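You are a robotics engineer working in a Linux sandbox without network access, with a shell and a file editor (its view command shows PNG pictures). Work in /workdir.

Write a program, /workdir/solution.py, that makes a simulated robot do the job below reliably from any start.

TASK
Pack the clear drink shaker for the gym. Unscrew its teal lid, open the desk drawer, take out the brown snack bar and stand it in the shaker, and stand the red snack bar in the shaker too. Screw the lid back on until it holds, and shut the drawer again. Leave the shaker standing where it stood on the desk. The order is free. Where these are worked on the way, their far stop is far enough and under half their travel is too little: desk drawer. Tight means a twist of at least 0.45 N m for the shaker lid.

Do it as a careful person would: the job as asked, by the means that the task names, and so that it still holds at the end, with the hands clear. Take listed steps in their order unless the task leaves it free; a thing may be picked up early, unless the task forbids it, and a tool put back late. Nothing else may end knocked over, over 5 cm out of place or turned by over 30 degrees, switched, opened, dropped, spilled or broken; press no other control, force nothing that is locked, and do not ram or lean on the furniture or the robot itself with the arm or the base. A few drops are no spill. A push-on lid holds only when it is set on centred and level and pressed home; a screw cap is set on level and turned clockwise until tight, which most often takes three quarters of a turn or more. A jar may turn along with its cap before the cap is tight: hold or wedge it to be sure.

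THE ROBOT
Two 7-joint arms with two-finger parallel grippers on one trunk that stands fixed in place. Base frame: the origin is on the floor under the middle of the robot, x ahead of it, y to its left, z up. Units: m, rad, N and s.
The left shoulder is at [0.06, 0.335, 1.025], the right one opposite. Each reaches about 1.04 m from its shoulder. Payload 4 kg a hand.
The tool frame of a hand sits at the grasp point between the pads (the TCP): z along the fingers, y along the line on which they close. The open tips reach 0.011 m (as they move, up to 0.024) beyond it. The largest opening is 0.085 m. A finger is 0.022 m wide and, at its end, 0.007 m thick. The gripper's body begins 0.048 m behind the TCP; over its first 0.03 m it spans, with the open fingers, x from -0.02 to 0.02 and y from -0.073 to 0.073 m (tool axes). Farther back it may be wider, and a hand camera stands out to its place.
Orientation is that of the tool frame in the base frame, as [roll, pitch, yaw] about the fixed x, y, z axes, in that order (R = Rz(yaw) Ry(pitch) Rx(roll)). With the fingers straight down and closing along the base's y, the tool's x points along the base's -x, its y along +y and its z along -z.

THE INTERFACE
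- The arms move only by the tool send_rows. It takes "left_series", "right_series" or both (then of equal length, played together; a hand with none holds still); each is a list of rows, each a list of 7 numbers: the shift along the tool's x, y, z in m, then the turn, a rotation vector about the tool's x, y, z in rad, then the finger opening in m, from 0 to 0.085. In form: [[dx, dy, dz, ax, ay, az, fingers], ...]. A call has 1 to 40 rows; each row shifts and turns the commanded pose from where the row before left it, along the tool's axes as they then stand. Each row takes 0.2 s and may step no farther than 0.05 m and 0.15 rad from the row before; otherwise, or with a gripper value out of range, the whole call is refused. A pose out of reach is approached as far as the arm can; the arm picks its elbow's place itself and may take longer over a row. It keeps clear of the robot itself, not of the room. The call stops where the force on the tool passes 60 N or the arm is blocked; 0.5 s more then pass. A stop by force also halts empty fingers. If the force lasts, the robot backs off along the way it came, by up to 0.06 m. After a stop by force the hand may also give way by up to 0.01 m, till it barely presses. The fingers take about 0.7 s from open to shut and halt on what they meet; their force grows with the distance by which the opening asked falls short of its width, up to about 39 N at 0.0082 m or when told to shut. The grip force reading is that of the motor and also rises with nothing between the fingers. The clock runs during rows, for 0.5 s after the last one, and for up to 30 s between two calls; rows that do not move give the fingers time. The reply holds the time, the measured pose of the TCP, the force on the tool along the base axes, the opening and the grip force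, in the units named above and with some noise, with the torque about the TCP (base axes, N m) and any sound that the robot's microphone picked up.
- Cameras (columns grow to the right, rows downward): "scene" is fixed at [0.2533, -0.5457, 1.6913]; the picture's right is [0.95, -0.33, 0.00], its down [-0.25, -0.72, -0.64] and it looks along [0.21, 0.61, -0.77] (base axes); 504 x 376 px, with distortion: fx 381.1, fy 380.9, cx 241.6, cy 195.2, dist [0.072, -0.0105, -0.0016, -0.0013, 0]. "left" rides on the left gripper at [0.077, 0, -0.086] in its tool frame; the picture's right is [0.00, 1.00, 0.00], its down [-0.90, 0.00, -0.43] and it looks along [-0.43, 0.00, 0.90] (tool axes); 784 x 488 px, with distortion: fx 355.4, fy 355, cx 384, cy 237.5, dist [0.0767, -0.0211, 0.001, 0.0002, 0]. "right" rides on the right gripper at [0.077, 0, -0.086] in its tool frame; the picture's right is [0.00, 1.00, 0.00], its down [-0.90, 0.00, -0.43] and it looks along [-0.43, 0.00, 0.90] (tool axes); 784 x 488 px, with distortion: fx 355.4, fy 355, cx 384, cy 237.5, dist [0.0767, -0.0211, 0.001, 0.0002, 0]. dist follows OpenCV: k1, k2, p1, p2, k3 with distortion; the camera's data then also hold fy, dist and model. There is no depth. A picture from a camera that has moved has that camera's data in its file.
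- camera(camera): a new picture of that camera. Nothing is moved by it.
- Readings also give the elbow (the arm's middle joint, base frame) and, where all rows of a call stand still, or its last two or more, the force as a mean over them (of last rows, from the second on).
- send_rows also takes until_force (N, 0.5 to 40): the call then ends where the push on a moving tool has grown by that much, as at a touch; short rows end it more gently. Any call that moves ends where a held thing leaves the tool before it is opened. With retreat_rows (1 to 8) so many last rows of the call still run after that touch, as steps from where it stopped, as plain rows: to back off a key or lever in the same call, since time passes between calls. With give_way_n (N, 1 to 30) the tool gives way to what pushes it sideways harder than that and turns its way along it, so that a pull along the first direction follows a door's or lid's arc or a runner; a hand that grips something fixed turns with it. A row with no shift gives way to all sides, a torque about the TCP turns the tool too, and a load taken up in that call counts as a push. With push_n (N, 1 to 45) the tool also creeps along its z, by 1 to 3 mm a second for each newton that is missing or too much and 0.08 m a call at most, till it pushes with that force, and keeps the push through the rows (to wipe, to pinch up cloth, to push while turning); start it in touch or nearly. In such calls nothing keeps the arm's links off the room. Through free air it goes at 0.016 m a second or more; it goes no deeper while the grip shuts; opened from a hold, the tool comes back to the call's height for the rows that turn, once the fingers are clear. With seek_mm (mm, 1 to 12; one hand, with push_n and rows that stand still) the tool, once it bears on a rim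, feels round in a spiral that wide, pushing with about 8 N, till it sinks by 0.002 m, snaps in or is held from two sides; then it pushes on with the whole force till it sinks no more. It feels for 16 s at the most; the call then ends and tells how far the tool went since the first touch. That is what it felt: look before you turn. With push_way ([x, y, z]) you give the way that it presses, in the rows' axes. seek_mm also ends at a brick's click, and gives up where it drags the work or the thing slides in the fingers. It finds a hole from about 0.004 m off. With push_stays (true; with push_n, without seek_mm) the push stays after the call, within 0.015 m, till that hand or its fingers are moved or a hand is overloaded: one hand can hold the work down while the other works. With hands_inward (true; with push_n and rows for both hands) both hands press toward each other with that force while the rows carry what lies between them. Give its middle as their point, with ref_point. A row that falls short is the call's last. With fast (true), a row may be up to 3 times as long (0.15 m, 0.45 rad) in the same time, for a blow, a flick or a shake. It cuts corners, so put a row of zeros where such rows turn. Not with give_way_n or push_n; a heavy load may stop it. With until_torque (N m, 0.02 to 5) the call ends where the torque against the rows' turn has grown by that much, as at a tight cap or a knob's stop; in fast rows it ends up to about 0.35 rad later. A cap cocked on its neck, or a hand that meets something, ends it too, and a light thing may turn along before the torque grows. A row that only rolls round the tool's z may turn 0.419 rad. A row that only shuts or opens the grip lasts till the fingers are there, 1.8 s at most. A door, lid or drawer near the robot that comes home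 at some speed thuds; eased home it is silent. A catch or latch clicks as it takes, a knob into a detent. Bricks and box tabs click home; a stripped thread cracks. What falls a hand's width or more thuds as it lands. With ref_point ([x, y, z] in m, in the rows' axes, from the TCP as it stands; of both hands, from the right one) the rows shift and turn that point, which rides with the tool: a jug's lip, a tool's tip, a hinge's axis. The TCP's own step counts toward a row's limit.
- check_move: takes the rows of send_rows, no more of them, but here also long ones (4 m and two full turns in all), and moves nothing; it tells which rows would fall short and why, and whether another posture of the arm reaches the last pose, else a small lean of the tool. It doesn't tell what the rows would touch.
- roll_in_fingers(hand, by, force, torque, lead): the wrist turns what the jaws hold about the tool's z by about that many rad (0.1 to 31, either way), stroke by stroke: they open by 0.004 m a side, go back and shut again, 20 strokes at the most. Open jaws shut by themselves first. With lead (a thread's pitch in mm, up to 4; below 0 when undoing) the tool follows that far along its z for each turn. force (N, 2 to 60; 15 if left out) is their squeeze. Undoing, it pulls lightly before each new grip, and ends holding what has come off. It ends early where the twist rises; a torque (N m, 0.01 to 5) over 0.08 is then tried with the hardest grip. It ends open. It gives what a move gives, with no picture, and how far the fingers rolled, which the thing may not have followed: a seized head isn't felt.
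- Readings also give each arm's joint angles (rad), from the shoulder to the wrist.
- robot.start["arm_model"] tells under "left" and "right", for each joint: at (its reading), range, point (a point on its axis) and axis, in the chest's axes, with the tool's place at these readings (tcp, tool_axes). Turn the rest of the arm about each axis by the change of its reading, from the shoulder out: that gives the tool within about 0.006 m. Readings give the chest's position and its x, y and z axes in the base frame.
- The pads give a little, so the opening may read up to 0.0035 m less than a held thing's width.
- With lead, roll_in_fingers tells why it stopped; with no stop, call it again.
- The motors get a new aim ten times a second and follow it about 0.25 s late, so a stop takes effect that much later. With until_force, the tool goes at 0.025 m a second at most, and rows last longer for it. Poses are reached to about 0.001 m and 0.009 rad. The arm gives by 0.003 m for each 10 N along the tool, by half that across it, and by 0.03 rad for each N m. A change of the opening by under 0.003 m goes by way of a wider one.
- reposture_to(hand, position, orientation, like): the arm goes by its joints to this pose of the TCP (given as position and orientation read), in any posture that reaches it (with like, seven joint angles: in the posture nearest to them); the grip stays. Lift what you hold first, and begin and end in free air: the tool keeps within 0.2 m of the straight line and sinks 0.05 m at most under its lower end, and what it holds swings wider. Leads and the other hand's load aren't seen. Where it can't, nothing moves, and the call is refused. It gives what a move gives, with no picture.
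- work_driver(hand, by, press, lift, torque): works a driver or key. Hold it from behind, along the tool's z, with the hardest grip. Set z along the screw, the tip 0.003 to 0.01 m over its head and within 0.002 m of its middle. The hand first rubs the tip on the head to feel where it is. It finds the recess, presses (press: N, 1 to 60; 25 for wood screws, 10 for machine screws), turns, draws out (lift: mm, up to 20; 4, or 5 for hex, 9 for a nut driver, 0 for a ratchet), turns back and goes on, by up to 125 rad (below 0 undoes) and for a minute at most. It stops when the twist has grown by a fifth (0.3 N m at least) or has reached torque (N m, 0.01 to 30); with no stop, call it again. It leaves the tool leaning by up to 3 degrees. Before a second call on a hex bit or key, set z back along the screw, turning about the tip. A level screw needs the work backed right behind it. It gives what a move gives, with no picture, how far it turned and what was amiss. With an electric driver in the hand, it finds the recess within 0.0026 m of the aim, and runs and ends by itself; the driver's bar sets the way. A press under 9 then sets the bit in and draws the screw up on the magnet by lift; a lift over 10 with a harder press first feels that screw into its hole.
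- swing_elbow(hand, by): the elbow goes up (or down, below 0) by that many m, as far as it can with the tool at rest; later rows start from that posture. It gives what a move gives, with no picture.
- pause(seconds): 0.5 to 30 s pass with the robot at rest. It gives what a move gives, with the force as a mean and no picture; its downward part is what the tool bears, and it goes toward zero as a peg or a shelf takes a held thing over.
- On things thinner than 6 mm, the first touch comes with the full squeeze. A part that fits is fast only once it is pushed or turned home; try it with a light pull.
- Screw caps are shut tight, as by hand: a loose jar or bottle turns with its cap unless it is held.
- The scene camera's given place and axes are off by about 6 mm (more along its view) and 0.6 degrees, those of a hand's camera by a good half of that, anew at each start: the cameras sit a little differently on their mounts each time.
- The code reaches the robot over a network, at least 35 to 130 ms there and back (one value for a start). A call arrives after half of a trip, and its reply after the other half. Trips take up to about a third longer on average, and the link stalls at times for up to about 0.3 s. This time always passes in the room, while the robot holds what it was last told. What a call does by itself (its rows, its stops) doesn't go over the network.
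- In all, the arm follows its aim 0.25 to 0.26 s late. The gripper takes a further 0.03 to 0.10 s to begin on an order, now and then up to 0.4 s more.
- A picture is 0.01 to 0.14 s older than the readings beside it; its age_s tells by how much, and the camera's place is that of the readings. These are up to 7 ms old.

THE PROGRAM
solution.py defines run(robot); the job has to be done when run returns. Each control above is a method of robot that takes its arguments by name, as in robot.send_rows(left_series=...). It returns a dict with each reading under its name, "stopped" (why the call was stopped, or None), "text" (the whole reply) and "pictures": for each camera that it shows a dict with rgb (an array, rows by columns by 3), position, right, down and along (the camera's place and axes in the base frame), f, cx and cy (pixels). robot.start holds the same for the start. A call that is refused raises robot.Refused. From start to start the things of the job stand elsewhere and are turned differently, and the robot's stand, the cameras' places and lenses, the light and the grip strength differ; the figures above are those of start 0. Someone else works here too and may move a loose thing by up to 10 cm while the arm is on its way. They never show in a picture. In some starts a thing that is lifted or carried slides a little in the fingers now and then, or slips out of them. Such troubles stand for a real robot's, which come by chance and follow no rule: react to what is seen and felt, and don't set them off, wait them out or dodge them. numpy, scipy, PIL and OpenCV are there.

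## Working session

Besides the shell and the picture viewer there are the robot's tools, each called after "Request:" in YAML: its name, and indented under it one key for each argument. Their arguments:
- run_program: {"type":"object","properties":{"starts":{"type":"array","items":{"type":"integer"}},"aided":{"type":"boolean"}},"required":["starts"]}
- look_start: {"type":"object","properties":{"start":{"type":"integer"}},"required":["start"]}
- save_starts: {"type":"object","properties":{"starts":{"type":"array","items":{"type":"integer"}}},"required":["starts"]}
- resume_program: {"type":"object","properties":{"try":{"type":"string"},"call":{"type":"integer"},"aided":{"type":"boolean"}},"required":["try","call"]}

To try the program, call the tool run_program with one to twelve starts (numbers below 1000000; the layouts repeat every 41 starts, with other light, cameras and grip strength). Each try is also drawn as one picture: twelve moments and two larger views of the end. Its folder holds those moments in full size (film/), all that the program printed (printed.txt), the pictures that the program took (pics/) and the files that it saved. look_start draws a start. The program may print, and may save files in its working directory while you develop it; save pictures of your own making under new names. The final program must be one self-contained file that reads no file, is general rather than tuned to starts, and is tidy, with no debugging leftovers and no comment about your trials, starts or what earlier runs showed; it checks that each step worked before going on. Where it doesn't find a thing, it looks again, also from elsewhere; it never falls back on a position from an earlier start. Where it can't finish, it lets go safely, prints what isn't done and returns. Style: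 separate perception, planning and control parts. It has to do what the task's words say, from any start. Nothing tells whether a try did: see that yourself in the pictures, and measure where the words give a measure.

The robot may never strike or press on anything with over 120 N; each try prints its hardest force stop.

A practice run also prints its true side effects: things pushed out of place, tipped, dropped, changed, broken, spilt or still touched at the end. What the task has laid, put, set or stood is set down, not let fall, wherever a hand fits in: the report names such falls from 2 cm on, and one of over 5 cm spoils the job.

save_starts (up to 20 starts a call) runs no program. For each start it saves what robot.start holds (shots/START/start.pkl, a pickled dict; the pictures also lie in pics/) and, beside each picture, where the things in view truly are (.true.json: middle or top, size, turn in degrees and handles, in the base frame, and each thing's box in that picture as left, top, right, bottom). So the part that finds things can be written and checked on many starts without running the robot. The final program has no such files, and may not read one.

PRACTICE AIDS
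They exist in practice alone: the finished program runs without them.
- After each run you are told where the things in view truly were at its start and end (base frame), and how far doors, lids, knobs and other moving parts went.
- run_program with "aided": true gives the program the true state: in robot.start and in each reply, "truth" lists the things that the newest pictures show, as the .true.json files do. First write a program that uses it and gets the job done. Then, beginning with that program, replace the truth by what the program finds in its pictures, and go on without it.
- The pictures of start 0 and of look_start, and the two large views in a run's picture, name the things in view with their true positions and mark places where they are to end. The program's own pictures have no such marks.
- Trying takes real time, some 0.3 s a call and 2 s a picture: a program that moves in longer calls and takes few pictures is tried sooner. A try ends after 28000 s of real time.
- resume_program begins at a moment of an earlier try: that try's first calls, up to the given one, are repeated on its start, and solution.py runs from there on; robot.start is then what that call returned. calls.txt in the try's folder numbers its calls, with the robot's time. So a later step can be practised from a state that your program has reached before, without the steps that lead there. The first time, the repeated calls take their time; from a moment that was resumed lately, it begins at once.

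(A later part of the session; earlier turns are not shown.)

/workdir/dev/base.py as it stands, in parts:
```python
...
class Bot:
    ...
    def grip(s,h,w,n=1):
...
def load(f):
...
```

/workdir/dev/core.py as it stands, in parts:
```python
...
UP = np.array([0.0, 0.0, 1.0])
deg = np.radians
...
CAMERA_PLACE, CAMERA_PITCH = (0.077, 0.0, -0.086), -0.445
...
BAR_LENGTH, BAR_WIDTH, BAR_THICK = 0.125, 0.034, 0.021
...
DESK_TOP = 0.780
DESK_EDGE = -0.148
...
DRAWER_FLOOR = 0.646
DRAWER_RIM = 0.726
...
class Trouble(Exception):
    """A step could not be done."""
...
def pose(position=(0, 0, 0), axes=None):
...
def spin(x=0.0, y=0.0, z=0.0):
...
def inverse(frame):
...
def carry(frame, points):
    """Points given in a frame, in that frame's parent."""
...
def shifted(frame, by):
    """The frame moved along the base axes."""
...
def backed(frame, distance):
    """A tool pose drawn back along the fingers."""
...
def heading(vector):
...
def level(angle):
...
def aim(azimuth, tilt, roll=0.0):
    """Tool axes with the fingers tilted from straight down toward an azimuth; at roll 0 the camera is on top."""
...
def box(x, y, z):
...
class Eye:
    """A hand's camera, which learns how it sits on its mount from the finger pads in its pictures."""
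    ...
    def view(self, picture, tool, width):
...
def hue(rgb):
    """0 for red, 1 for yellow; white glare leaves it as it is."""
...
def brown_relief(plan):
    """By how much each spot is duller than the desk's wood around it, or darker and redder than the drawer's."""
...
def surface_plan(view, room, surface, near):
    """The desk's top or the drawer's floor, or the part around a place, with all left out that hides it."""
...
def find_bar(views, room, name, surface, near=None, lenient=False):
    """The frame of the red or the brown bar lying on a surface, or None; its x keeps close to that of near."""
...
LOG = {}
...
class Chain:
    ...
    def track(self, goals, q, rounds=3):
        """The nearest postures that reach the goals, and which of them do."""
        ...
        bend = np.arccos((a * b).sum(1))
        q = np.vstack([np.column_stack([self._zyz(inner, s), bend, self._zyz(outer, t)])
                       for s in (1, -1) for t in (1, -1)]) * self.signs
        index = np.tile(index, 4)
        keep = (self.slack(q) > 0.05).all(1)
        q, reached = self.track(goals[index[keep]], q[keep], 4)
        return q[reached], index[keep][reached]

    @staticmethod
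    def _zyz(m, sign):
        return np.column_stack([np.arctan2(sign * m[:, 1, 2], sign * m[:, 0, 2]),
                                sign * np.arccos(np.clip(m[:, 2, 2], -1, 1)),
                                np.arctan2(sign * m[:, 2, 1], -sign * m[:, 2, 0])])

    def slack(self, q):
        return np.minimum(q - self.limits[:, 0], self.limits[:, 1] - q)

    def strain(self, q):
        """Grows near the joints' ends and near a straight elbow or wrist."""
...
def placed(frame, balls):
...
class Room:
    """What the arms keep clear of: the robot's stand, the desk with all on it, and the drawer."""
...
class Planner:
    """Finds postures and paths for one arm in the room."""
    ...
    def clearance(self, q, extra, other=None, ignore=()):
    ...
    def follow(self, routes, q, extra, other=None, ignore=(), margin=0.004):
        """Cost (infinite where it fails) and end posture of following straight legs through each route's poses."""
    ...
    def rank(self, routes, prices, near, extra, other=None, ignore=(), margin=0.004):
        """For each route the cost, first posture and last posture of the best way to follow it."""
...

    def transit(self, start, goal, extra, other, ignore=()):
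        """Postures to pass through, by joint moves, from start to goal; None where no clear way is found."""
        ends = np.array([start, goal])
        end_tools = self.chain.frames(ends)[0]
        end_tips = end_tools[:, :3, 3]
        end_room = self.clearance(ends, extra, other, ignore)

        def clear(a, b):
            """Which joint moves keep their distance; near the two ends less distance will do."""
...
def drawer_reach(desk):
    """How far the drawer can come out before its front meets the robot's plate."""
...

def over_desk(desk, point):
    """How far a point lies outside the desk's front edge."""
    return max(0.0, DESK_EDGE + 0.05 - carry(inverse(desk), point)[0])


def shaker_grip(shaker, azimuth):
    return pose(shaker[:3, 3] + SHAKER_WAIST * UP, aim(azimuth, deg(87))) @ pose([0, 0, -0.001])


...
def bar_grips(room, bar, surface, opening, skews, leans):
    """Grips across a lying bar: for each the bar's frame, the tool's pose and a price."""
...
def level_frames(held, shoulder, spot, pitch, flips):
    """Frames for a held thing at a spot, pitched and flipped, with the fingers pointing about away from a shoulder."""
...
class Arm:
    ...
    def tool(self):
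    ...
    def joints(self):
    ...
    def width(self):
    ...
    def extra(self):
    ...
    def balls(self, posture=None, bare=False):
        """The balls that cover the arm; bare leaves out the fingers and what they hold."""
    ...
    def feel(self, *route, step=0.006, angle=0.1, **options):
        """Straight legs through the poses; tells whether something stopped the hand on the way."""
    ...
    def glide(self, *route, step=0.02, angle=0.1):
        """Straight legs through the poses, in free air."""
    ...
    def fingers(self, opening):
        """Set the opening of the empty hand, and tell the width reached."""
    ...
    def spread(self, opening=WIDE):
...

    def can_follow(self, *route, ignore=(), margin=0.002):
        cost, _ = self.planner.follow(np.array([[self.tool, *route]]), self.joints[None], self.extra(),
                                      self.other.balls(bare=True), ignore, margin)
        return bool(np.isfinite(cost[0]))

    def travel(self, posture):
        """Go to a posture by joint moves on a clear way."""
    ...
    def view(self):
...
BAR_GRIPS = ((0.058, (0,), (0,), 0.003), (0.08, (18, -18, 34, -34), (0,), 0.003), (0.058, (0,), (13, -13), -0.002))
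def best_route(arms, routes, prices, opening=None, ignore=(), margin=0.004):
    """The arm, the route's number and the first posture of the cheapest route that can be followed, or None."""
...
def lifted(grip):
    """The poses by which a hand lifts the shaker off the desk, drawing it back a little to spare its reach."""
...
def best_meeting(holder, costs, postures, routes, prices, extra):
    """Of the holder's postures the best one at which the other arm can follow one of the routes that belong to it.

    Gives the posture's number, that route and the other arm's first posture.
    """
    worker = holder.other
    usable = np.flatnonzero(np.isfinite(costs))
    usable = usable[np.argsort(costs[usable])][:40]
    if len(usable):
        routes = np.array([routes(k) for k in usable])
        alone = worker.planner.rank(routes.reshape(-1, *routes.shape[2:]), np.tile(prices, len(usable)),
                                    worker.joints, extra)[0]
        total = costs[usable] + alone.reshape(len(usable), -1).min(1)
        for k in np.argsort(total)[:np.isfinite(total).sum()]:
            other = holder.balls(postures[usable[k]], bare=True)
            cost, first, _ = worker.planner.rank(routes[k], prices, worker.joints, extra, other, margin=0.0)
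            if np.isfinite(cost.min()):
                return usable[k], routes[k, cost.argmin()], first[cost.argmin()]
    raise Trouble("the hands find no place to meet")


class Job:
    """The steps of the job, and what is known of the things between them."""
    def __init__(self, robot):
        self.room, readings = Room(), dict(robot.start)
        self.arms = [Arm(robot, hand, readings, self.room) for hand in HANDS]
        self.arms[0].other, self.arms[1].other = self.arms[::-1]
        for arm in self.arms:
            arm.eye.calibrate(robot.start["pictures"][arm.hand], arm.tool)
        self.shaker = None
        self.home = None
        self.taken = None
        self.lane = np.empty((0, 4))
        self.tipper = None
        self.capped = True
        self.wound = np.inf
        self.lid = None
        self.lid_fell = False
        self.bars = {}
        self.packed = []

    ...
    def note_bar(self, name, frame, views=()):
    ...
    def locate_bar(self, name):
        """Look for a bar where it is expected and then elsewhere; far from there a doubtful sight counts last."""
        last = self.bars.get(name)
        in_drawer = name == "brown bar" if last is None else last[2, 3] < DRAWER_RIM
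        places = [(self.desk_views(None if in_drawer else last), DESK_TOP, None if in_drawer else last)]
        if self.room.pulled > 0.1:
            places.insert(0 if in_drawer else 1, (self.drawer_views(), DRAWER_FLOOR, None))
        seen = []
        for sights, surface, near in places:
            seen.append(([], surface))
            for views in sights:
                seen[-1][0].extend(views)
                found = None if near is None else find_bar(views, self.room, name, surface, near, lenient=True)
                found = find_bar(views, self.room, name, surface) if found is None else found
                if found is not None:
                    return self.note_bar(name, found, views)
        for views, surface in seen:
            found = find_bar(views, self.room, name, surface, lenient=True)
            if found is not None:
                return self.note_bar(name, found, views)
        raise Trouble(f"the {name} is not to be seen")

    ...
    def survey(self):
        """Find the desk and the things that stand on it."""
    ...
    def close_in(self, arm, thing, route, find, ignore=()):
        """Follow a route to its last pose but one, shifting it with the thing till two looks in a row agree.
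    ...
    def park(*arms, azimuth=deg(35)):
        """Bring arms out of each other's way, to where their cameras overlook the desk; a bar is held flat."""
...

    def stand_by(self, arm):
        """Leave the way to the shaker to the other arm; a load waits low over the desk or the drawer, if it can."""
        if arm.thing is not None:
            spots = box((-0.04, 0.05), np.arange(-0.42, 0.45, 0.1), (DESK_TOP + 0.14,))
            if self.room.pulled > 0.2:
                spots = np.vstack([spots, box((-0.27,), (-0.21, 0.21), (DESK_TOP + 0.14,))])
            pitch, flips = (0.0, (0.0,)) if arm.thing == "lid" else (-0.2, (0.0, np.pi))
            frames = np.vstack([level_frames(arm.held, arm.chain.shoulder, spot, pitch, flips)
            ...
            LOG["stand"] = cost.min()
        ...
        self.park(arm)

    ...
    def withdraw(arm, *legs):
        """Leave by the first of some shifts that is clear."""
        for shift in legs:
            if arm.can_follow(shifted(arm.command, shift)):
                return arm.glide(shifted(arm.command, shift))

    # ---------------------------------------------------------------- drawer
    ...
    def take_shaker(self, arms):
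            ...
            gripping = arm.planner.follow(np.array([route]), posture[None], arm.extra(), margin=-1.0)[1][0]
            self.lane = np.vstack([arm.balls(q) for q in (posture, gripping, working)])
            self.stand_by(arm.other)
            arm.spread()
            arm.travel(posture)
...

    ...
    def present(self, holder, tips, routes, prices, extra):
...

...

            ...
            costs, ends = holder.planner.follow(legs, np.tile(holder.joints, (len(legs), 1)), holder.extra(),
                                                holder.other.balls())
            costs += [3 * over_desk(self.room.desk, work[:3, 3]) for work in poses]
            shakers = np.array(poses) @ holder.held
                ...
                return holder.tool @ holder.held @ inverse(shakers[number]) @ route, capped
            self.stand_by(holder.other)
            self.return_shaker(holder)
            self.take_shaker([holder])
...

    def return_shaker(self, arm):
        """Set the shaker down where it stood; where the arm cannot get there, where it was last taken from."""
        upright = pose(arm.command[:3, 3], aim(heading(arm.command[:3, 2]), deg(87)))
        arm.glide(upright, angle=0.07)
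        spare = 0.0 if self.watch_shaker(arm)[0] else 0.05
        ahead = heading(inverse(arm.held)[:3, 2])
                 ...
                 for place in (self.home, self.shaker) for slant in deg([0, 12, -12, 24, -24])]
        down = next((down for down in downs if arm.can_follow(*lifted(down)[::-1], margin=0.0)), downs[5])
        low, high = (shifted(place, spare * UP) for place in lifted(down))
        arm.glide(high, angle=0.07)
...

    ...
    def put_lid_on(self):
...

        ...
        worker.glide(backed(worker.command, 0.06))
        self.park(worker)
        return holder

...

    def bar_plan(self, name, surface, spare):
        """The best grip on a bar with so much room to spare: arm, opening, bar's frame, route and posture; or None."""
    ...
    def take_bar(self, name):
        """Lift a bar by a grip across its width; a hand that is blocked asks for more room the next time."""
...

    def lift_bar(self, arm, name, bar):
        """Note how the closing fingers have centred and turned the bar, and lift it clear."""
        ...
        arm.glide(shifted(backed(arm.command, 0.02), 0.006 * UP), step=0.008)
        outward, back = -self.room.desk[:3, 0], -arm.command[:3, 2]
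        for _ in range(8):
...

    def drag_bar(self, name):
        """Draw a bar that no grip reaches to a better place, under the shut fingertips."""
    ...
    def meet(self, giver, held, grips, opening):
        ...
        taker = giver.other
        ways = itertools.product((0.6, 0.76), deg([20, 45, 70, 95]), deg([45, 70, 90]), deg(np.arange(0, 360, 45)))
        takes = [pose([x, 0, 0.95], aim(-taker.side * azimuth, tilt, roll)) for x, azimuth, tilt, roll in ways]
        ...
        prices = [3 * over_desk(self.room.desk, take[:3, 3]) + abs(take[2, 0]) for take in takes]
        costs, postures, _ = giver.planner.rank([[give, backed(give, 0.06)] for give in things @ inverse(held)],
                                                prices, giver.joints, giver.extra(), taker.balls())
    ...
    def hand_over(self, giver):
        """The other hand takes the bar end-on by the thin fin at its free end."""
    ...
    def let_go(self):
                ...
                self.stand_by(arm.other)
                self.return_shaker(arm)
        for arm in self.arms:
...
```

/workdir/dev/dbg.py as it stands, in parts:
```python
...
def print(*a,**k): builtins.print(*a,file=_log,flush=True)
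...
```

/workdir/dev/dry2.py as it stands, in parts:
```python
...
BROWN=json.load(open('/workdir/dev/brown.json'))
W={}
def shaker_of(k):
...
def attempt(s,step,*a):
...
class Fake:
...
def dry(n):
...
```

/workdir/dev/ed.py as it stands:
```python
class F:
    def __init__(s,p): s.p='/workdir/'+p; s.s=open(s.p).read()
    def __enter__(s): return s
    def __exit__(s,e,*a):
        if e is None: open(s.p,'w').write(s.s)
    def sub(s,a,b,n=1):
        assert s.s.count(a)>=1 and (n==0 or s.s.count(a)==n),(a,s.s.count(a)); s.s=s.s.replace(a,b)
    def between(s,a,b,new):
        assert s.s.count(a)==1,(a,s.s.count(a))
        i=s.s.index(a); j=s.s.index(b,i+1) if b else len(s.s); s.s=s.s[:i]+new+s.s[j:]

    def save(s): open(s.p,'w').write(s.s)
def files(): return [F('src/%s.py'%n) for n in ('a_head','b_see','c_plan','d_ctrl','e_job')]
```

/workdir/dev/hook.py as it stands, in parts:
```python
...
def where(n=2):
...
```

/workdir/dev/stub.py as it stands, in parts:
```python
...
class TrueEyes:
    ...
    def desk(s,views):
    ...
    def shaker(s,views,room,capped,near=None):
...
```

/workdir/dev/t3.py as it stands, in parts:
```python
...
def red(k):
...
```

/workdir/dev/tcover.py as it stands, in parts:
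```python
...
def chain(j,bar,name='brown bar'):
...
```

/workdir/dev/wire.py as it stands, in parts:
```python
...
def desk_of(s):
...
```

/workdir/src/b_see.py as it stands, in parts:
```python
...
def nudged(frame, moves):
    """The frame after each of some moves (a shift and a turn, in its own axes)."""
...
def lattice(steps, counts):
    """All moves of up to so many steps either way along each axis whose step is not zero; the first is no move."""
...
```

```bash
cd /workdir/dev && cat > e34.py <<'E'
from ed import *
a,b,c,d,e=files()
d.sub('''    def can_follow(self, *route, ignore=(), margin=0.002):
        cost, _ = self.planner.follow(np.array([[self.tool, *route]]), self.joints[None], self.extra(),
                                      self.other.balls(bare=True), ignore, margin)
''','''    def can_follow(self, *route, ignore=(), margin=0.002, berth=0.0):
        """Whether straight legs are clear; a berth is kept from the other arm with its fingers and its load."""
        cost, _ = self.planner.follow(np.array([[self.tool, *route]]), self.joints[None], self.extra(),
                                      self.other.balls(bare=not berth) + [0, 0, 0, berth], ignore, margin)
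''')
c.between('def over_desk','def shaker_grip','''def over_desk(desk, point, border=0.05):
    """How far a point lies short of a line that runs a little inside the desk's front edge."""
    return max(0.0, DESK_EDGE + border - carry(inverse(desk), point)[0])


def meeting_places(desk, shaker):
    """Places to pass a thing from hand to hand, with prices: best over the desk, and away from the shaker."""
    def price(place):
        apart = np.linalg.norm(place[:2] - shaker[:2, 3])
        return 12 * over_desk(desk, place, 0.11) + 12 * max(0.0, 0.28 - apart) + abs(place[1])

    places = [min(box((x,), np.arange(-0.3, 0.31, 0.1), (0.94,)), key=price) for x in (0.6, 0.72, 0.8, 0.88)]
    return [(place, price(place)) for place in places]


''')
e.sub('usable = usable[np.argsort(costs[usable])][:40]','usable = usable[np.argsort(costs[usable])][:320 // len(prices)]')
e.sub('self.lane = np.empty((0, 4))','self.lane = ()')
e.between('    def stand_by(self, arm):','    @staticmethod\n    def withdraw','''    def stand_by(self, arm, working):
        """Leave the other arm its lane between a working posture and the shaker's place.

        A load waits low over the desk or the drawer, if it can.
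        """
        if arm.thing is not None:
            spots = box((-0.04, 0.05), np.arange(-0.42, 0.45, 0.1), (DESK_TOP + 0.14,))
            if self.room.pulled > 0.2:
                spots = np.vstack([spots, box((-0.27,), (-0.21, 0.21), (DESK_TOP + 0.14,))])
            pitch, flips = (0.0, (0.0,)) if arm.thing == "lid" else (-0.2, (0.0, np.pi))
            frames = np.vstack([level_frames(arm.held, arm.chain.shoulder, spot, pitch, flips)
                                for spot in carry(self.room.desk, spots)])
            prices = [8 * over_desk(self.room.desk, frame[:3, 3]) for frame in frames]
            postures = [arm.other.joints, *self.lane, *np.linspace(working, self.lane[-1], 4, endpoint=False)]
            crowd = np.vstack([arm.other.balls(q) for q in postures]) + [0, 0, 0, 0.04]
            cost, first, _ = arm.planner.rank((frames @ inverse(arm.held))[:, None], prices, arm.joints, arm.extra(),
                                              crowd, margin=0.02)
            LOG["stand"] = cost.min()
            if np.isfinite(cost.min()):
                return arm.travel(first[cost.argmin()])
        self.park(arm)

''')
e.sub('''            self.lane = np.vstack([arm.balls(q) for q in (posture, gripping, working)])
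            self.stand_by(arm.other)
''','''            self.lane = posture, gripping
            self.stand_by(arm.other, working)
''')
e.sub('''                                                holder.other.balls())
            costs +=''','''                                                holder.other.balls() + [0, 0, 0, 0.015])
            costs +=''')
e.sub('''            self.stand_by(holder.other)
            self.return_shaker(holder)''','''            self.return_shaker(holder)''')
e.sub('''        upright = pose(arm.command[:3, 3], aim(heading(arm.command[:3, 2]), deg(87)))
        arm.glide(upright, angle=0.07)
''','''        self.stand_by(arm.other, arm.joints)
        arm.glide(pose(arm.command[:3, 3], aim(heading(arm.command[:3, 2]), deg(87))), angle=0.07)
''')
e.sub('''        down = next((down for down in downs if arm.can_follow(*lifted(down)[::-1], margin=0.0)), downs[5])
''','''        down = next((down for down in downs[:5] if arm.can_follow(*lifted(down)[::-1], margin=0.0, berth=0.02)), None)
        if down is None:
            self.park(arm.other)
            down = next((down for down in downs if arm.can_follow(*lifted(down)[::-1], margin=0.0)), downs[5])
''')
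e.sub('''        self.park(worker)
        self.return_shaker(holder)''','''        self.return_shaker(holder)''',2)
e.sub('''                self.stand_by(arm.other)
                self.return_shaker(arm)''','''                self.return_shaker(arm)''')
e.between('        ways = itertools.product((0.6, 0.76)','        costs, postures, _ = giver','''        ways = list(itertools.product(meeting_places(self.room.desk, self.shaker), -taker.side * deg([20, 45, 70, 95]),
                                      deg([45, 70, 90]), deg(np.arange(0, 360, 45))))
        things = [pose(place, aim(*angles) @ grips[0][:3, :3].T) for (place, _), *angles in ways]
        prices = [price + abs(aim(*angles)[2, 0]) for (_, price), *angles in ways]
''')
for f in (c,d,e): f.save()
E
python3 e34.py && cd .. && ./build && cd dev && (timeout 570 python3 dry2.py $(seq 0 2 40) > o1 2>&1 & timeout 570 python3 dry2.py $(seq 1 2 39) > o2 2>&1; wait); sort -n o1 o2
```

```text
                                ~~~~~~~^^^
                           ~~~^^^^^^^^
                       ~~~~^^^^^^^^^^^^^^^^^^^^^^^^^^^^^^^^^^^^^^^^^^^^^^
    W.clear(); W.update({'desk':desk_of(k),'shaker':shaker_of(k),'red bar':red(k),'brown bar':BROWN.get(str(k),(0,-.15,30)),'calls':0,'notes':[],'over':{}})
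    for k in sys.argv[1:]: dry(int(k))
    for t in json.load(open(f'/workdir/shots/{s}/pics/000_{c}.true.json'))['things']:
  File "/workdir/dev/dry2.py", line 108, in <module>
  File "/workdir/dev/dry2.py", line 98, in dry
  File "/workdir/dev/wire.py", line 4, in desk_of
  move(a,*route[:-1],g if back is None else blend(a.tool,g,1-back/l),step=step); return back is not None
  reply = self.call("reposture_to", hand=self.hand, position=tool[:3, 3].tolist(), like=posture.tolist(),
  taker.travel(posture)
/workdir/dev/core.py:1349: UserWarning: Gimbal lock detected. Setting third angle to zero since it is not possible to uniquely determine all angles.
/workdir/dev/core.py:2180: UserWarning: Gimbal lock detected. Setting third angle to zero since it is not possible to uniquely determine all angles.
/workdir/dev/dry2.py:69: UserWarning: Gimbal lock detected. Setting third angle to zero since it is not possible to uniquely determine all angles.
0 350 22s ker:94/115/0 lid:6/39/36 bar:138/59/8 ho[-0.07 -0.09] ho[-0.02 -0.22] ho[-0.19  0.01]
FileNotFoundError: [Errno 2] No such file or directory: '/workdir/shots/40/pics/000_scene.true.json'
Traceback (most recent call last):
1 342 24s ker:43/58/112 lid:7/0/81 bar:62/146/0 ho[-0.17  0.18] ho[-0.17  0.31] ho[-0.17  0.17]
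2 351 18s ker:111/120/0 lid:6/40/37 bar:152/72/0 ho[-0.07 -0.07] ho[-0.06  0.04] ho[-0.12 -0.08]
3 320 19s ker:160/66/0 lid:45/33/0 bar:174/6/1 ho[-0.07 -0.13] ho[-0.07 -0.13]
4 366 18s ker:181/41/0 lid:83/0/0 bar:205/32/0 ho[-0.12  0.2 ] ho[-0.02  0.26] ho[-0.1   0.18]
5 394 24s ker:37/205/0 lid:72/13/0 bar:148/64/16 drag drag drag ho[-0.11 -0.21] ho[-0.04 -0.1 ] ho[-0.17 -0.13]
6 310 20s ker:111/99/0 lid:60/6/0 bar:141/26/1 ho[-0.06  0.04] ho[-0.06  0.04]
7 334 23s ker:119/111/0 lid:6/8/66 bar:152/34/4 ho[-0.06 -0.26] ho[-0.06 -0.26]
8 363 24s ker:44/186/0 lid:67/13/0 bar:142/97/1 ho[-0.04  0.  ] ho[-0.17 -0.13] ho[-0.04  0.  ] ho[-0.17 -0.13]
9 352 26s ker:126/93/0 lid:71/7/0 bar:153/76/9 ho[-0.07  0.08] ho[-0.06  0.19] ho[-0.12  0.07]
10 185 31s ker:50/64/0 lid:29/4/3 bar:79/2/0 ho[-0.11 -0.2 ] drag FAIL pack('brown bar',): no clear way for the right arm @pack/hand_over/meet/travel
11 338 21s ker:172/63/0 lid:43/34/0 bar:169/30/17 ho[-0.    0.18] ho[0.08 0.26] ho[-0.    0.18]
12 359 23s ker:111/112/0 lid:6/7/67 bar:153/69/1 ho[-0.07 -0.25] ho[-0.06 -0.36] ho[-0.24 -0.04]
13 331 24s ker:180/10/0 lid:74/0/0 bar:143/11/21 ho[-0.02  0.06] ho[-0.04  0.04]
14 331 21s ker:41/209/0 lid:65/13/4 bar:150/16/34 ho[-0.09 -0.27] ho[-0.09 -0.27]
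15 324 22s ker:64/166/0 lid:63/13/0 bar:156/33/1 ho[-0.12 -0.2 ] ho[-0.06 -0.21]
16 353 19s ker:107/57/69 lid:34/9/39 bar:206/34/0 ho[-0.15  0.13] ho[-0.02  0.14] ho[-0.15  0.13]
17 331 25s ker:100/124/0 lid:41/39/1 bar:147/36/3 ho[-0.07 -0.27] ho[-0.07 -0.27]
18 383 25s ker:116/92/0 lid:71/4/2 bar:112/101/3 drag drag ho[-0.12 -0.14] ho[-0.06 -0.26] ho[-0.24 -0.04]
19 353 25s ker:95/109/0 lid:6/7/69 bar:106/109/0 ho[-0.12 -0.04] ho[-0.06 -0.26] ho[-0.12 -0.04]
20 343 21s ker:48/41/175 lid:5/4/79 bar:70/27/86 ho[-0.13 -0.39] drag ho[-0.13 -0.39]
21 323 22s ker:115/112/0 lid:36/11/35 bar:162/11/0 ho[-0.02 -0.18] ho[-0.04 -0.16]
22 351 21s ker:66/149/0 lid:40/39/1 bar:137/59/12 ho[-0.07 -0.27] ho[-0.06 -0.16] ho[-0.24 -0.28]
23 329 16s ker:102/115/0 lid:36/44/2 bar:146/15/13 ho[-0.07  0.01] ho[-0.01 -0.01]
24 350 16s ker:17/233/0 lid:64/11/5 bar:99/101/21 ho[-0.17 -0.17] ho[-0.09 -0.05] ho[-0.22 -0.18]
25 318 23s ker:12/210/0 lid:55/12/3 bar:150/33/3 ho[-0.04  0.  ] ho[-0.05 -0.02]
26 334 16s ker:28/210/0 lid:63/14/1 bar:162/34/9 ho[-0.09 -0.19] ho[-0.09 -0.19]
27 349 22s ker:36/177/0 lid:64/8/2 bar:128/99/6 ho[-0.2  -0.27] ho[-0.06 -0.26] ho[-0.29 -0.08]
28 350 18s ker:126/100/0 lid:42/4/31 bar:146/72/1 ho[-0.07 -0.17] ho[-0.06 -0.06] ho[-0.24 -0.08]
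29 333 21s ker:113/110/0 lid:6/40/32 bar:156/31/8 ho[-0.07 -0.15] ho[-0.07 -0.15]
30 341 21s ker:107/54/64 lid:35/10/40 bar:179/35/0 ho[-0.15  0.13] ho[-0.07  0.21] ho[-0.15  0.13]
31 325 24s ker:109/107/0 lid:33/39/2 bar:138/41/3 ho[-0.07 -0.37] ho[-0.06 -0.36]
32 342 25s ker:42/193/0 lid:67/16/0 bar:154/40/4 ho[-0.12 -0.2 ] ho[-0.06 -0.21]
33 356 18s ker:46/185/0 lid:62/13/0 bar:134/96/2 ho[-0.12  0.  ] ho[-0.17 -0.13] ho[-0.04 -0.1 ] ho[-0.17 -0.13]
34 331 24s ker:29/207/0 lid:65/13/0 bar:141/22/29 ho[-0.04  0.  ] ho[-0.04  0.  ]
35 332 17s ker:39/214/0 lid:73/9/4 bar:158/33/3 ho[-0.11 -0.26] ho[-0.04 -0.27]
36 328 24s ker:28/201/0 lid:63/9/4 bar:154/30/9 ho[-0.11 -0.36] ho[-0.11 -0.36]
37 342 17s ker:144/70/0 lid:40/9/34 bar:171/30/4 ho[-0.09  0.09] ho[-0.02  0.16] ho[-0.1   0.08]
38 355 21s ker:150/48/0 lid:71/7/0 bar:159/57/0 ho[-0.02 -0.14] ho[-0.04 -0.26] ho[-0.17 -0.14]
39 326 19s ker:35/203/0 lid:65/13/0 bar:132/22/25 ho[-0.12  0.  ] ho[-0.04  0.  ]
```

```bash
cd /workdir/dev && python3 - <<'E'
from ed import *
a,b,c,d,e=files()
e.sub('deg([45, 70, 90]), deg(np.arange(0, 360, 45))))','deg([45, 70, 87]), deg(np.arange(0, 360, 45))))')
e.sub('price + abs(aim(*angles)[2, 0])','price + 1.5 * abs(aim(*angles)[2, 0])')
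e.save()
E
cd .. && ./build && cd dev && cat > /tmp/d10.py <<'E'
import sys; sys.path.insert(0,'/workdir/dev')
from dry2 import *
_w=Job.withdraw
def w(arm,*legs):
    a=arm.tool; _w(arm,*legs)
    if arm.thing=='brown bar': print('withdraw',carry(inverse(arm.room.desk),arm.tool[:3,3]),(arm.tool-a)[:3,3],'clear',arm.planner.clearance(arm.joints[None],arm.extra()),arm.chain.slack(arm.joints).min(), 'z',arm.room.desk[:3,:3].T@arm.tool[:3,2],'x',arm.room.desk[:3,:3].T@arm.tool[:3,0])
Job.withdraw=staticmethod(w)
for k in sys.argv[1:]: dry(int(k))
E
python3 /tmp/d10.py 10
```

```text
withdraw [-0.206 -0.203  0.714] [-0.013 -0.029  0.025] clear [0.008] 0.9251898529095377 z [ 0.74   0.27  -0.616] x [0.579 0.211 0.788]
withdraw [-0.206 -0.203  0.714] [0. 0. 0.] clear [0.008] 0.9251898529095377 z [ 0.74   0.27  -0.616] x [0.579 0.211 0.788]
withdraw [-0.206 -0.203  0.714] [0. 0. 0.] clear [0.008] 0.9251898529095377 z [ 0.74   0.27  -0.616] x [0.579 0.211 0.788]
withdraw [-0.206 -0.203  0.714] [0. 0. 0.] clear [0.008] 0.9251898529095377 z [ 0.74   0.27  -0.616] x [0.579 0.211 0.788]
withdraw [-0.206 -0.203  0.714] [0. 0. 0.] clear [0.008] 0.9251898529095377 z [ 0.74   0.27  -0.616] x [0.579 0.211 0.788]
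withdraw [-0.206 -0.203  0.714] [0. 0. 0.] clear [0.008] 0.9251898529095377 z [ 0.74   0.27  -0.616] x [0.579 0.211 0.788]
withdraw [-0.206 -0.203  0.714] [0. 0. 0.] clear [0.008] 0.9251898529095377 z [ 0.74   0.27  -0.616] x [0.579 0.211 0.788]
withdraw [-0.206 -0.203  0.714] [0. 0. 0.] clear [0.008] 0.9251898529095377 z [ 0.74   0.27  -0.616] x [0.579 0.211 0.788]
10 185 28s ker:50/64/0 lid:29/4/3 bar:79/2/0 ho[-0.11 -0.2 ] drag FAIL pack('brown bar',): no clear way for the right arm @pack/hand_over/meet/travel
```

Request:
save_starts:
  starts: [40]

```text
shots/40: start.pkl, pics/000_scene.true.json, pics/000_right.true.json, pics/000_left.true.json
```

```bash
cd /workdir/dev && sed -n '/^def nudged/,/^def settle/p' ../src/b_see.py; cat brown.json | head -c 900; echo; python3 - <<'E'
from ed import *
a,b,c,d,e=files()
c.sub('''    def transit(self, start, goal''','''    def step_up(self, tool, q, extra):
        """Of the poses a small shift and turn away from a hemmed-in one, that which gains most height and room."""
        goals = nudged(tool, lattice((0.01, 0.01, 0.01, 0.08, 0.08, 0.08), 1))
        q, reached = self.chain.track(goals, np.tile(q, (len(goals), 1)))
        free = self.clearance(q, extra)
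        gain = goals[:, 2, 3] + 2 * np.minimum(free, 0.025) - 0.02 * self.chain.strain(q)
        return goals[np.where(reached & (free >= min(0.004, free[0])), gain, -np.inf).argmax()]

    def transit(self, start, goal''')
e.between('''        outward, back = -self.room.desk[:3, 0], -arm.command[:3, 2]''','    def drag_bar','''        for _ in range(20):
            if placed(arm.tool, arm.load)[:, 2].min() > DESK_TOP + 0.05:
                break
            if not self.withdraw(arm, 0.04 * UP, -0.04 * arm.command[:3, 2]):
                arm.glide(arm.planner.step_up(arm.command, arm.joints, arm.extra()), step=0.008)

''')
e.sub('''        """Leave by the first of some shifts that is clear."""
        for shift in legs:
            if arm.can_follow(shifted(arm.command, shift)):
                return arm.glide(shifted(arm.command, shift))
''','''        """Leave by the first of some shifts that is clear; tells whether there was one."""
        for shift in legs:
            if arm.can_follow(shifted(arm.command, shift)):
                arm.glide(shifted(arm.command, shift))
                return True
        return False
''')
c.save(); e.save()
E
cd .. && ./build && cd dev && cat > dbar.py <<'E'
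"""dry: pick a bar at random places and hand it over"""
import sys,warnings; sys.path.insert(0,'/workdir/dev'); warnings.simplefilter('ignore')
from dry2 import *
_su=Planner.step_up
def su(*a): W['notes'].append('u'); return _su(*a)
Planner.step_up=su
def one(k,n):
    rng=np.random.default_rng(1000*k+n); b=np.array(BROWN.get(str(k),(0,-.15,30)),float)
    while n:
        c=b+[*(rng.uniform(.0,.1)*level(rng.uniform(0,7)))[:2],rng.uniform(-90,90)]; ends=c[:2]+np.outer([1,-1],.065*level(deg(c[2]))[:2])
        if abs(ends[:,1]).max()<.285 and ends[:,0].min()>-.115 and c[0]<.16: b=c; break
    W.clear(); W.update({'desk':desk_of(k),'shaker':shaker_of(k),'red bar':red(k),'brown bar':b,'calls':0,'notes':[],'over':{}})
    t=time.time(); j=W['job']=Job(Fake(k)); j.survey(); j.room.pulled=drawer_reach(j.room.desk)
    try: j.attempt(lambda: j.hand_over(j.take_bar('brown bar')))
    except SystemExit: pass
    print(k,n,'%.3f'%j.room.pulled,b.round(2),'%.0fs'%(time.time()-t),*[x for x in W['notes'] if x[:2]!='ho'],flush=True)
for k in sys.argv[2:]:
    for n in range(int(sys.argv[1])): one(int(k),n)
E
(timeout 500 python3 dbar.py 10 10 18 > o1 2>&1 & timeout 500 python3 dbar.py 10 5 20 > o2 2>&1; wait); cat o1 o2
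```

```text
def nudged(frame, moves):
    """The frame after each of some moves (a shift and a turn, in its own axes)."""
    steps = np.tile(np.eye(4), (len(moves), 1, 1))
    steps[:, :3, :3], steps[:, :3, 3] = turn(moves[:, 3:]), moves[:, :3]
    return frame @ steps


def lattice(steps, counts):
    """All moves of up to so many steps either way along each axis whose step is not zero; the first is no move."""
    counts = np.broadcast_to(counts, len(steps)) * np.not_equal(steps, 0)
    grids = np.meshgrid(*(sorted(range(-n, n + 1), key=abs) for n in counts), indexing="ij")
    return np.column_stack([grid.ravel() for grid in grids]) * np.array(steps)


def settle(frame, score, steps, counts=2):
{"0":[0.149,-0.241,-169],"1":[0.166,-0.056,37],"3":[-0.091,-0.149,75],"9":[-0.057,-0.108,-79],"10":[0.129,-0.188,-126],"13":[-0.047,-0.182,-3],"14":[0.02,-0.029,-49],"20":[0.068,-0.134,90],"18":[0.024,-0.027,-174],"5":[-0.003,-0.17,-12]}

10 0 0.220 [   0.13   -0.19 -126.  ] 14s drag u u u u u
10 1 0.220 [   0.11   -0.26 -155.07] 18s FAIL <lambda>: no hand reaches the brown bar @<lambda>/tb/take_bar/drag_bar
10 2 0.220 [   0.12   -0.13 -117.1 ] 19s drag drag
10 3 0.220 [   0.11   -0.21 -159.87] 2s u u u u u u
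10 4 0.220 [   0.09   -0.12 -133.28] 3s u u u u u
10 5 0.220 [  0.11  -0.17 -40.33] 10s drag u u u u u u u
10 6 0.220 [   0.13   -0.2  -141.69] 18s FAIL <lambda>: no hand reaches the brown bar @<lambda>/tb/take_bar/drag_bar
10 7 0.220 [  0.05  -0.18 -79.85] 6s drag u
10 8 0.220 [   0.07   -0.19 -101.59] 14s drag drag
10 9 0.220 [   0.15   -0.22 -136.14] 15s FAIL <lambda>: no hand reaches the brown bar @<lambda>/tb/take_bar/drag_bar
18 0 0.300 [   0.02   -0.03 -174.  ] 2s
18 1 0.300 [   0.06   -0.01 -111.75] 2s
18 2 0.300 [   0.07   -0.02 -237.24] 2s
18 3 0.300 [  0.04  -0.03 -86.78] 2s
18 4 0.300 [   0.1     0.02 -189.63] 2s
18 5 0.300 [   0.03    0.01 -111.2 ] 2s
18 6 0.300 [  -0.03   -0.01 -146.39] 2s
18 7 0.300 [   0.08   -0.06 -109.95] 2s
18 8 0.300 [  -0.     -0.06 -238.8 ] 2s
18 9 0.300 [   0.06    0.01 -243.96] 2s
5 0 0.300 [ -0.    -0.17 -12.  ] 3s
5 1 0.300 [  0.01  -0.19 -90.19] 3s
5 2 0.300 [  0.02  -0.21 -55.12] 2s
5 3 0.300 [  0.02  -0.14 -11.31] 2s
5 4 0.300 [ -0.01  -0.17 -73.81] 3s
5 5 0.300 [ -0.02  -0.18 -55.57] 2s
5 6 0.300 [-0.05 -0.18 21.17] 2s
5 7 0.300 [  0.09  -0.17 -81.15] 2s
5 8 0.300 [ 0.01 -0.12 32.12] 1s
5 9 0.300 [-0.   -0.19 10.38] 2s
20 0 0.242 [ 0.07 -0.13 90.  ] 5s drag
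20 1 0.242 [  0.07  -0.14 172.85] 2s u u u u u u u
20 2 0.242 [  0.15  -0.12 141.18] 4s drag u u
20 3 0.242 [  0.03  -0.13 155.62] 1s u u u
20 4 0.242 [ 0.05 -0.2   3.02] 1s u u u u
20 5 0.242 [  0.05  -0.1  164.75] 2s u u u u
20 6 0.242 [ 0.09 -0.12 25.17] 1s u u
20 7 0.242 [  0.08  -0.05 177.43] 2s u u u u u u
20 8 0.242 [  0.06  -0.23 143.85] 2s u u u u u
20 9 0.242 [ 0.04 -0.12 88.44] 2s
```

```bash
cd /workdir/dev && python3 - <<'E'
from ed import *
a,b,c,d,e=files()
e.between('    def bar_plan(self','    def lift_bar','''    def bar_plan(self, name, surface, blocked):
        """The best grip on a bar: arm, opening, the bar's frame, route and posture; or None.

        After grips that were blocked it asks for more room, and prefers one unlike them.
        """
        options = []
        for opening, skews, leans, margin in BAR_GRIPS:
            frames, grips, prices = zip(*bar_grips(self.room, self.bars[name], surface, opening, skews, leans, blocked))
            routes = [[backed(grip, 0.08 if surface == DESK_TOP else 0.13), backed(grip, 0.06), grip] for grip in grips]
            choice = best_route(self.arms, routes, prices, opening, (name,), margin + 0.003 * min(2, len(blocked)))
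            if choice:
                arm, k, posture = choice
                options.append((prices[k], (arm, opening, frames[k], routes[k][1:], posture)))
                if prices[k] < 2.5:
                    break
        return min(options, key=lambda option: option[0], default=(0, None))[1]

    def take_bar(self, name):
        """Lift a bar by a grip across its width."""
        self.locate_bar(name)
        blocked = []
        for _ in range(8):
            surface = DRAWER_FLOOR if self.bars[name][2, 3] < DRAWER_RIM else DESK_TOP
            self.park(*self.arms)
            plan = self.bar_plan(name, surface, blocked)
            if plan is None:
                self.drag_bar(name)
                self.locate_bar(name)
                continue
            arm, opening, bar, route, posture = plan
            arm.fingers(opening)
            arm.travel(posture)
            seen, shift = self.close_in(arm, bar, route, ignore=(name,),
                                        find=lambda views, near: find_bar(views, self.room, name, surface, near, True))
            if seen is not None:
                self.note_bar(name, seen)
            if shift is not None and self.grip_bar(arm, name, shift @ route[-1], blocked):
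                return arm
            arm.spread(opening)
            arm.glide(backed(arm.command, 0.06))
            if seen is None or shift is not None:
                self.locate_bar(name)
        raise Trouble(f"the {name} could not be gripped")

    def grip_bar(self, arm, name, grip, blocked):
        """Close on a bar and lift it. A hand that is again stopped just short takes the bar to lie on something."""
        rise = 0.0
        if arm.feel(grip, until_force=6):
            blocked.append(grip)
            arm.glide(backed(arm.command, 0.003))
            rise = arm.tool[2, 3] - grip[2, 3]
            if len(blocked) < 2 or rise > 0.016:
                return False
        if BAR_THICK - 0.004 < arm.fingers(0) < BAR_WIDTH + 0.003:
            self.lift_bar(arm, name, shifted(self.bars[name], rise * UP))
        elif arm.width < 0.001:
            self.room.decoys.append(self.bars[name])
        return arm.thing == name

''')
e.sub('''                return self.note_bar(name, found, views)
        raise Trouble(f"the {name} is not to be seen")''','''                return self.note_bar(name, found, views)
        self.room.decoys.clear()
        raise Trouble(f"the {name} is not to be seen")''')
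e.save()
E
cd .. && ./build && cd dev && cat tbar.py | head -12; cat > fd.py <<'E'
from data import *
import wire
def raw(run,n,w=None):
    f=glob.glob(f'/workdir/runs/{run}/pics/{n:03d}_*.png')[0][:-4]
    p=json.load(open(f+'.json')); p['rgb']=cv2.imread(f+'.png')[:,:,::-1].copy()
    r,d,a=(np.array(p[k]) for k in('right','down','along'))
    tool=pose(p['position'],np.column_stack([-d,r,a]))@inverse(pose(CAMERA_PLACE)@spin(y=CAMERA_PITCH))
    e=Eye(); e.match=1
    room=Room(); room.desk=wire.desk_of(int(run.split('start')[1])%41); room.pulled=drawer_reach(room.desk)
    return e.view(p,tool,w or .085),room,tool
CASES=[('045_start246',n,w,.646) for n,w in((292,0),(328,.058),(339,0),(343,0),(347,0),(350,0),(382,.058))]+[('045_start247',n,w,.78) for n,w in((650,.058),(656,0),(655,0),(660,0),(663,0))]+[('045_start256',n,w,.646) for n,w in((494,0),(502,.058))]
if __name__=='__main__':
    ims=[]
    for run,n,w,sf in CASES:
        v,room,tool=raw(run,n,w); b=find_bar([v],room,'brown bar',sf,None,True)
        o=sorted(LOG['bar'],key=lambda o:-o[0]); print(run,n,[(round(float(s),2),F[:2,3].round(3).tolist(),round(np.degrees(heading(F[:3,0]))%180)) for s,F in o[:3]])
        c={'6':(.592,.145),'7':(.886,-.123)}[run[-1]] if '256' not in run else (.58,-.09)
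        p=surface_plan(v,room,sf,pose([*c,0])); s=np.s_[50:-50,50:-50]; R,G,B=np.moveaxis(p.rgb[s],-1,0)
        ims+=[p.rgb[s],brown_relief(p)[s]*200,(G+5)/(R+10)*300,hue(p.rgb[s])*400]
    save(ims,8)
E
python3 fd.py
```

```text
from data import *
from wire import desk_of
def room_of(d):
    room=Room(); room.desk=desk_of(d['start']%41); room.pulled=d['pulled']; ts=truth(d,'drink shaker'); tl=truth(d,'shaker lid')
    if ts: room.things['shaker']=placed(pose([*ts['centre'][:2],.78]),shaker_balls())
    if tl and tl['centre'][2]<.8: room.things['lid']=placed(pose(tl['centre']),lid_balls())
    return room
if __name__=='__main__':
  name,pat=sys.argv[1:3]; runs=sys.argv[3] if len(sys.argv)>3 else '0[1-9]*'; sf=.78 if name!='brown' else .646; name=name.replace('desk',''); rows=[]; ims=[]
  for f in files(pat,runs):
    d=rec(f)
    if d['cam']=='scene' or sf<.7 and d['pulled']<.1: continue
045_start246 292 [(1.92, [0.567, 0.093], 128), (1.35, [0.41, 0.13], 19)]
045_start246 328 [(2.01, [0.565, 0.093], 130), (1.94, [0.566, 0.094], 129), (1.9, [0.545, 0.136], 9)]
045_start246 339 [(1.55, [0.569, 0.087], 125), (1.21, [0.588, 0.091], 95)]
045_start246 343 [(1.74, [0.482, -0.219], 10), (1.66, [0.57, 0.093], 121), (1.32, [0.514, -0.239], 164)]
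045_start246 347 [(1.91, [0.555, 0.101], 128), (1.09, [0.402, 0.26], 168), (0.93, [0.41, 0.234], 138)]
045_start246 350 [(1.94, [0.566, 0.088], 129)]
045_start246 382 [(2.1, [0.558, 0.098], 128), (1.52, [0.581, 0.181], 90), (1.18, [0.575, 0.139], 56)]
045_start247 650 [(1.45, [0.89, -0.123], 153)]
045_start247 656 [(1.23, [0.758, 0.019], 14), (1.2, [0.747, 0.034], 161), (1.09, [0.765, 0.034], 15)]
045_start247 655 [(1.2, [0.766, 0.065], 175), (1.16, [1.253, -0.05], 131), (1.15, [0.753, 0.05], 26)]
045_start247 660 [(1.73, [1.255, -0.056], 131), (1.32, [1.214, -0.06], 63), (1.31, [1.252, -0.011], 20)]
045_start247 663 [(1.69, [1.254, -0.058], 133), (1.34, [0.759, 0.044], 166), (1.26, [0.773, 0.076], 98)]
045_start256 494 [(1.96, [0.589, -0.086], 56), (1.41, [0.379, 0.379], 143), (1.36, [0.395, 0.378], 174)]
045_start256 502 [(2.13, [0.584, -0.086], 57), (1.45, [0.574, -0.022], 116), (1.35, [0.686, -0.149], 46)]
```

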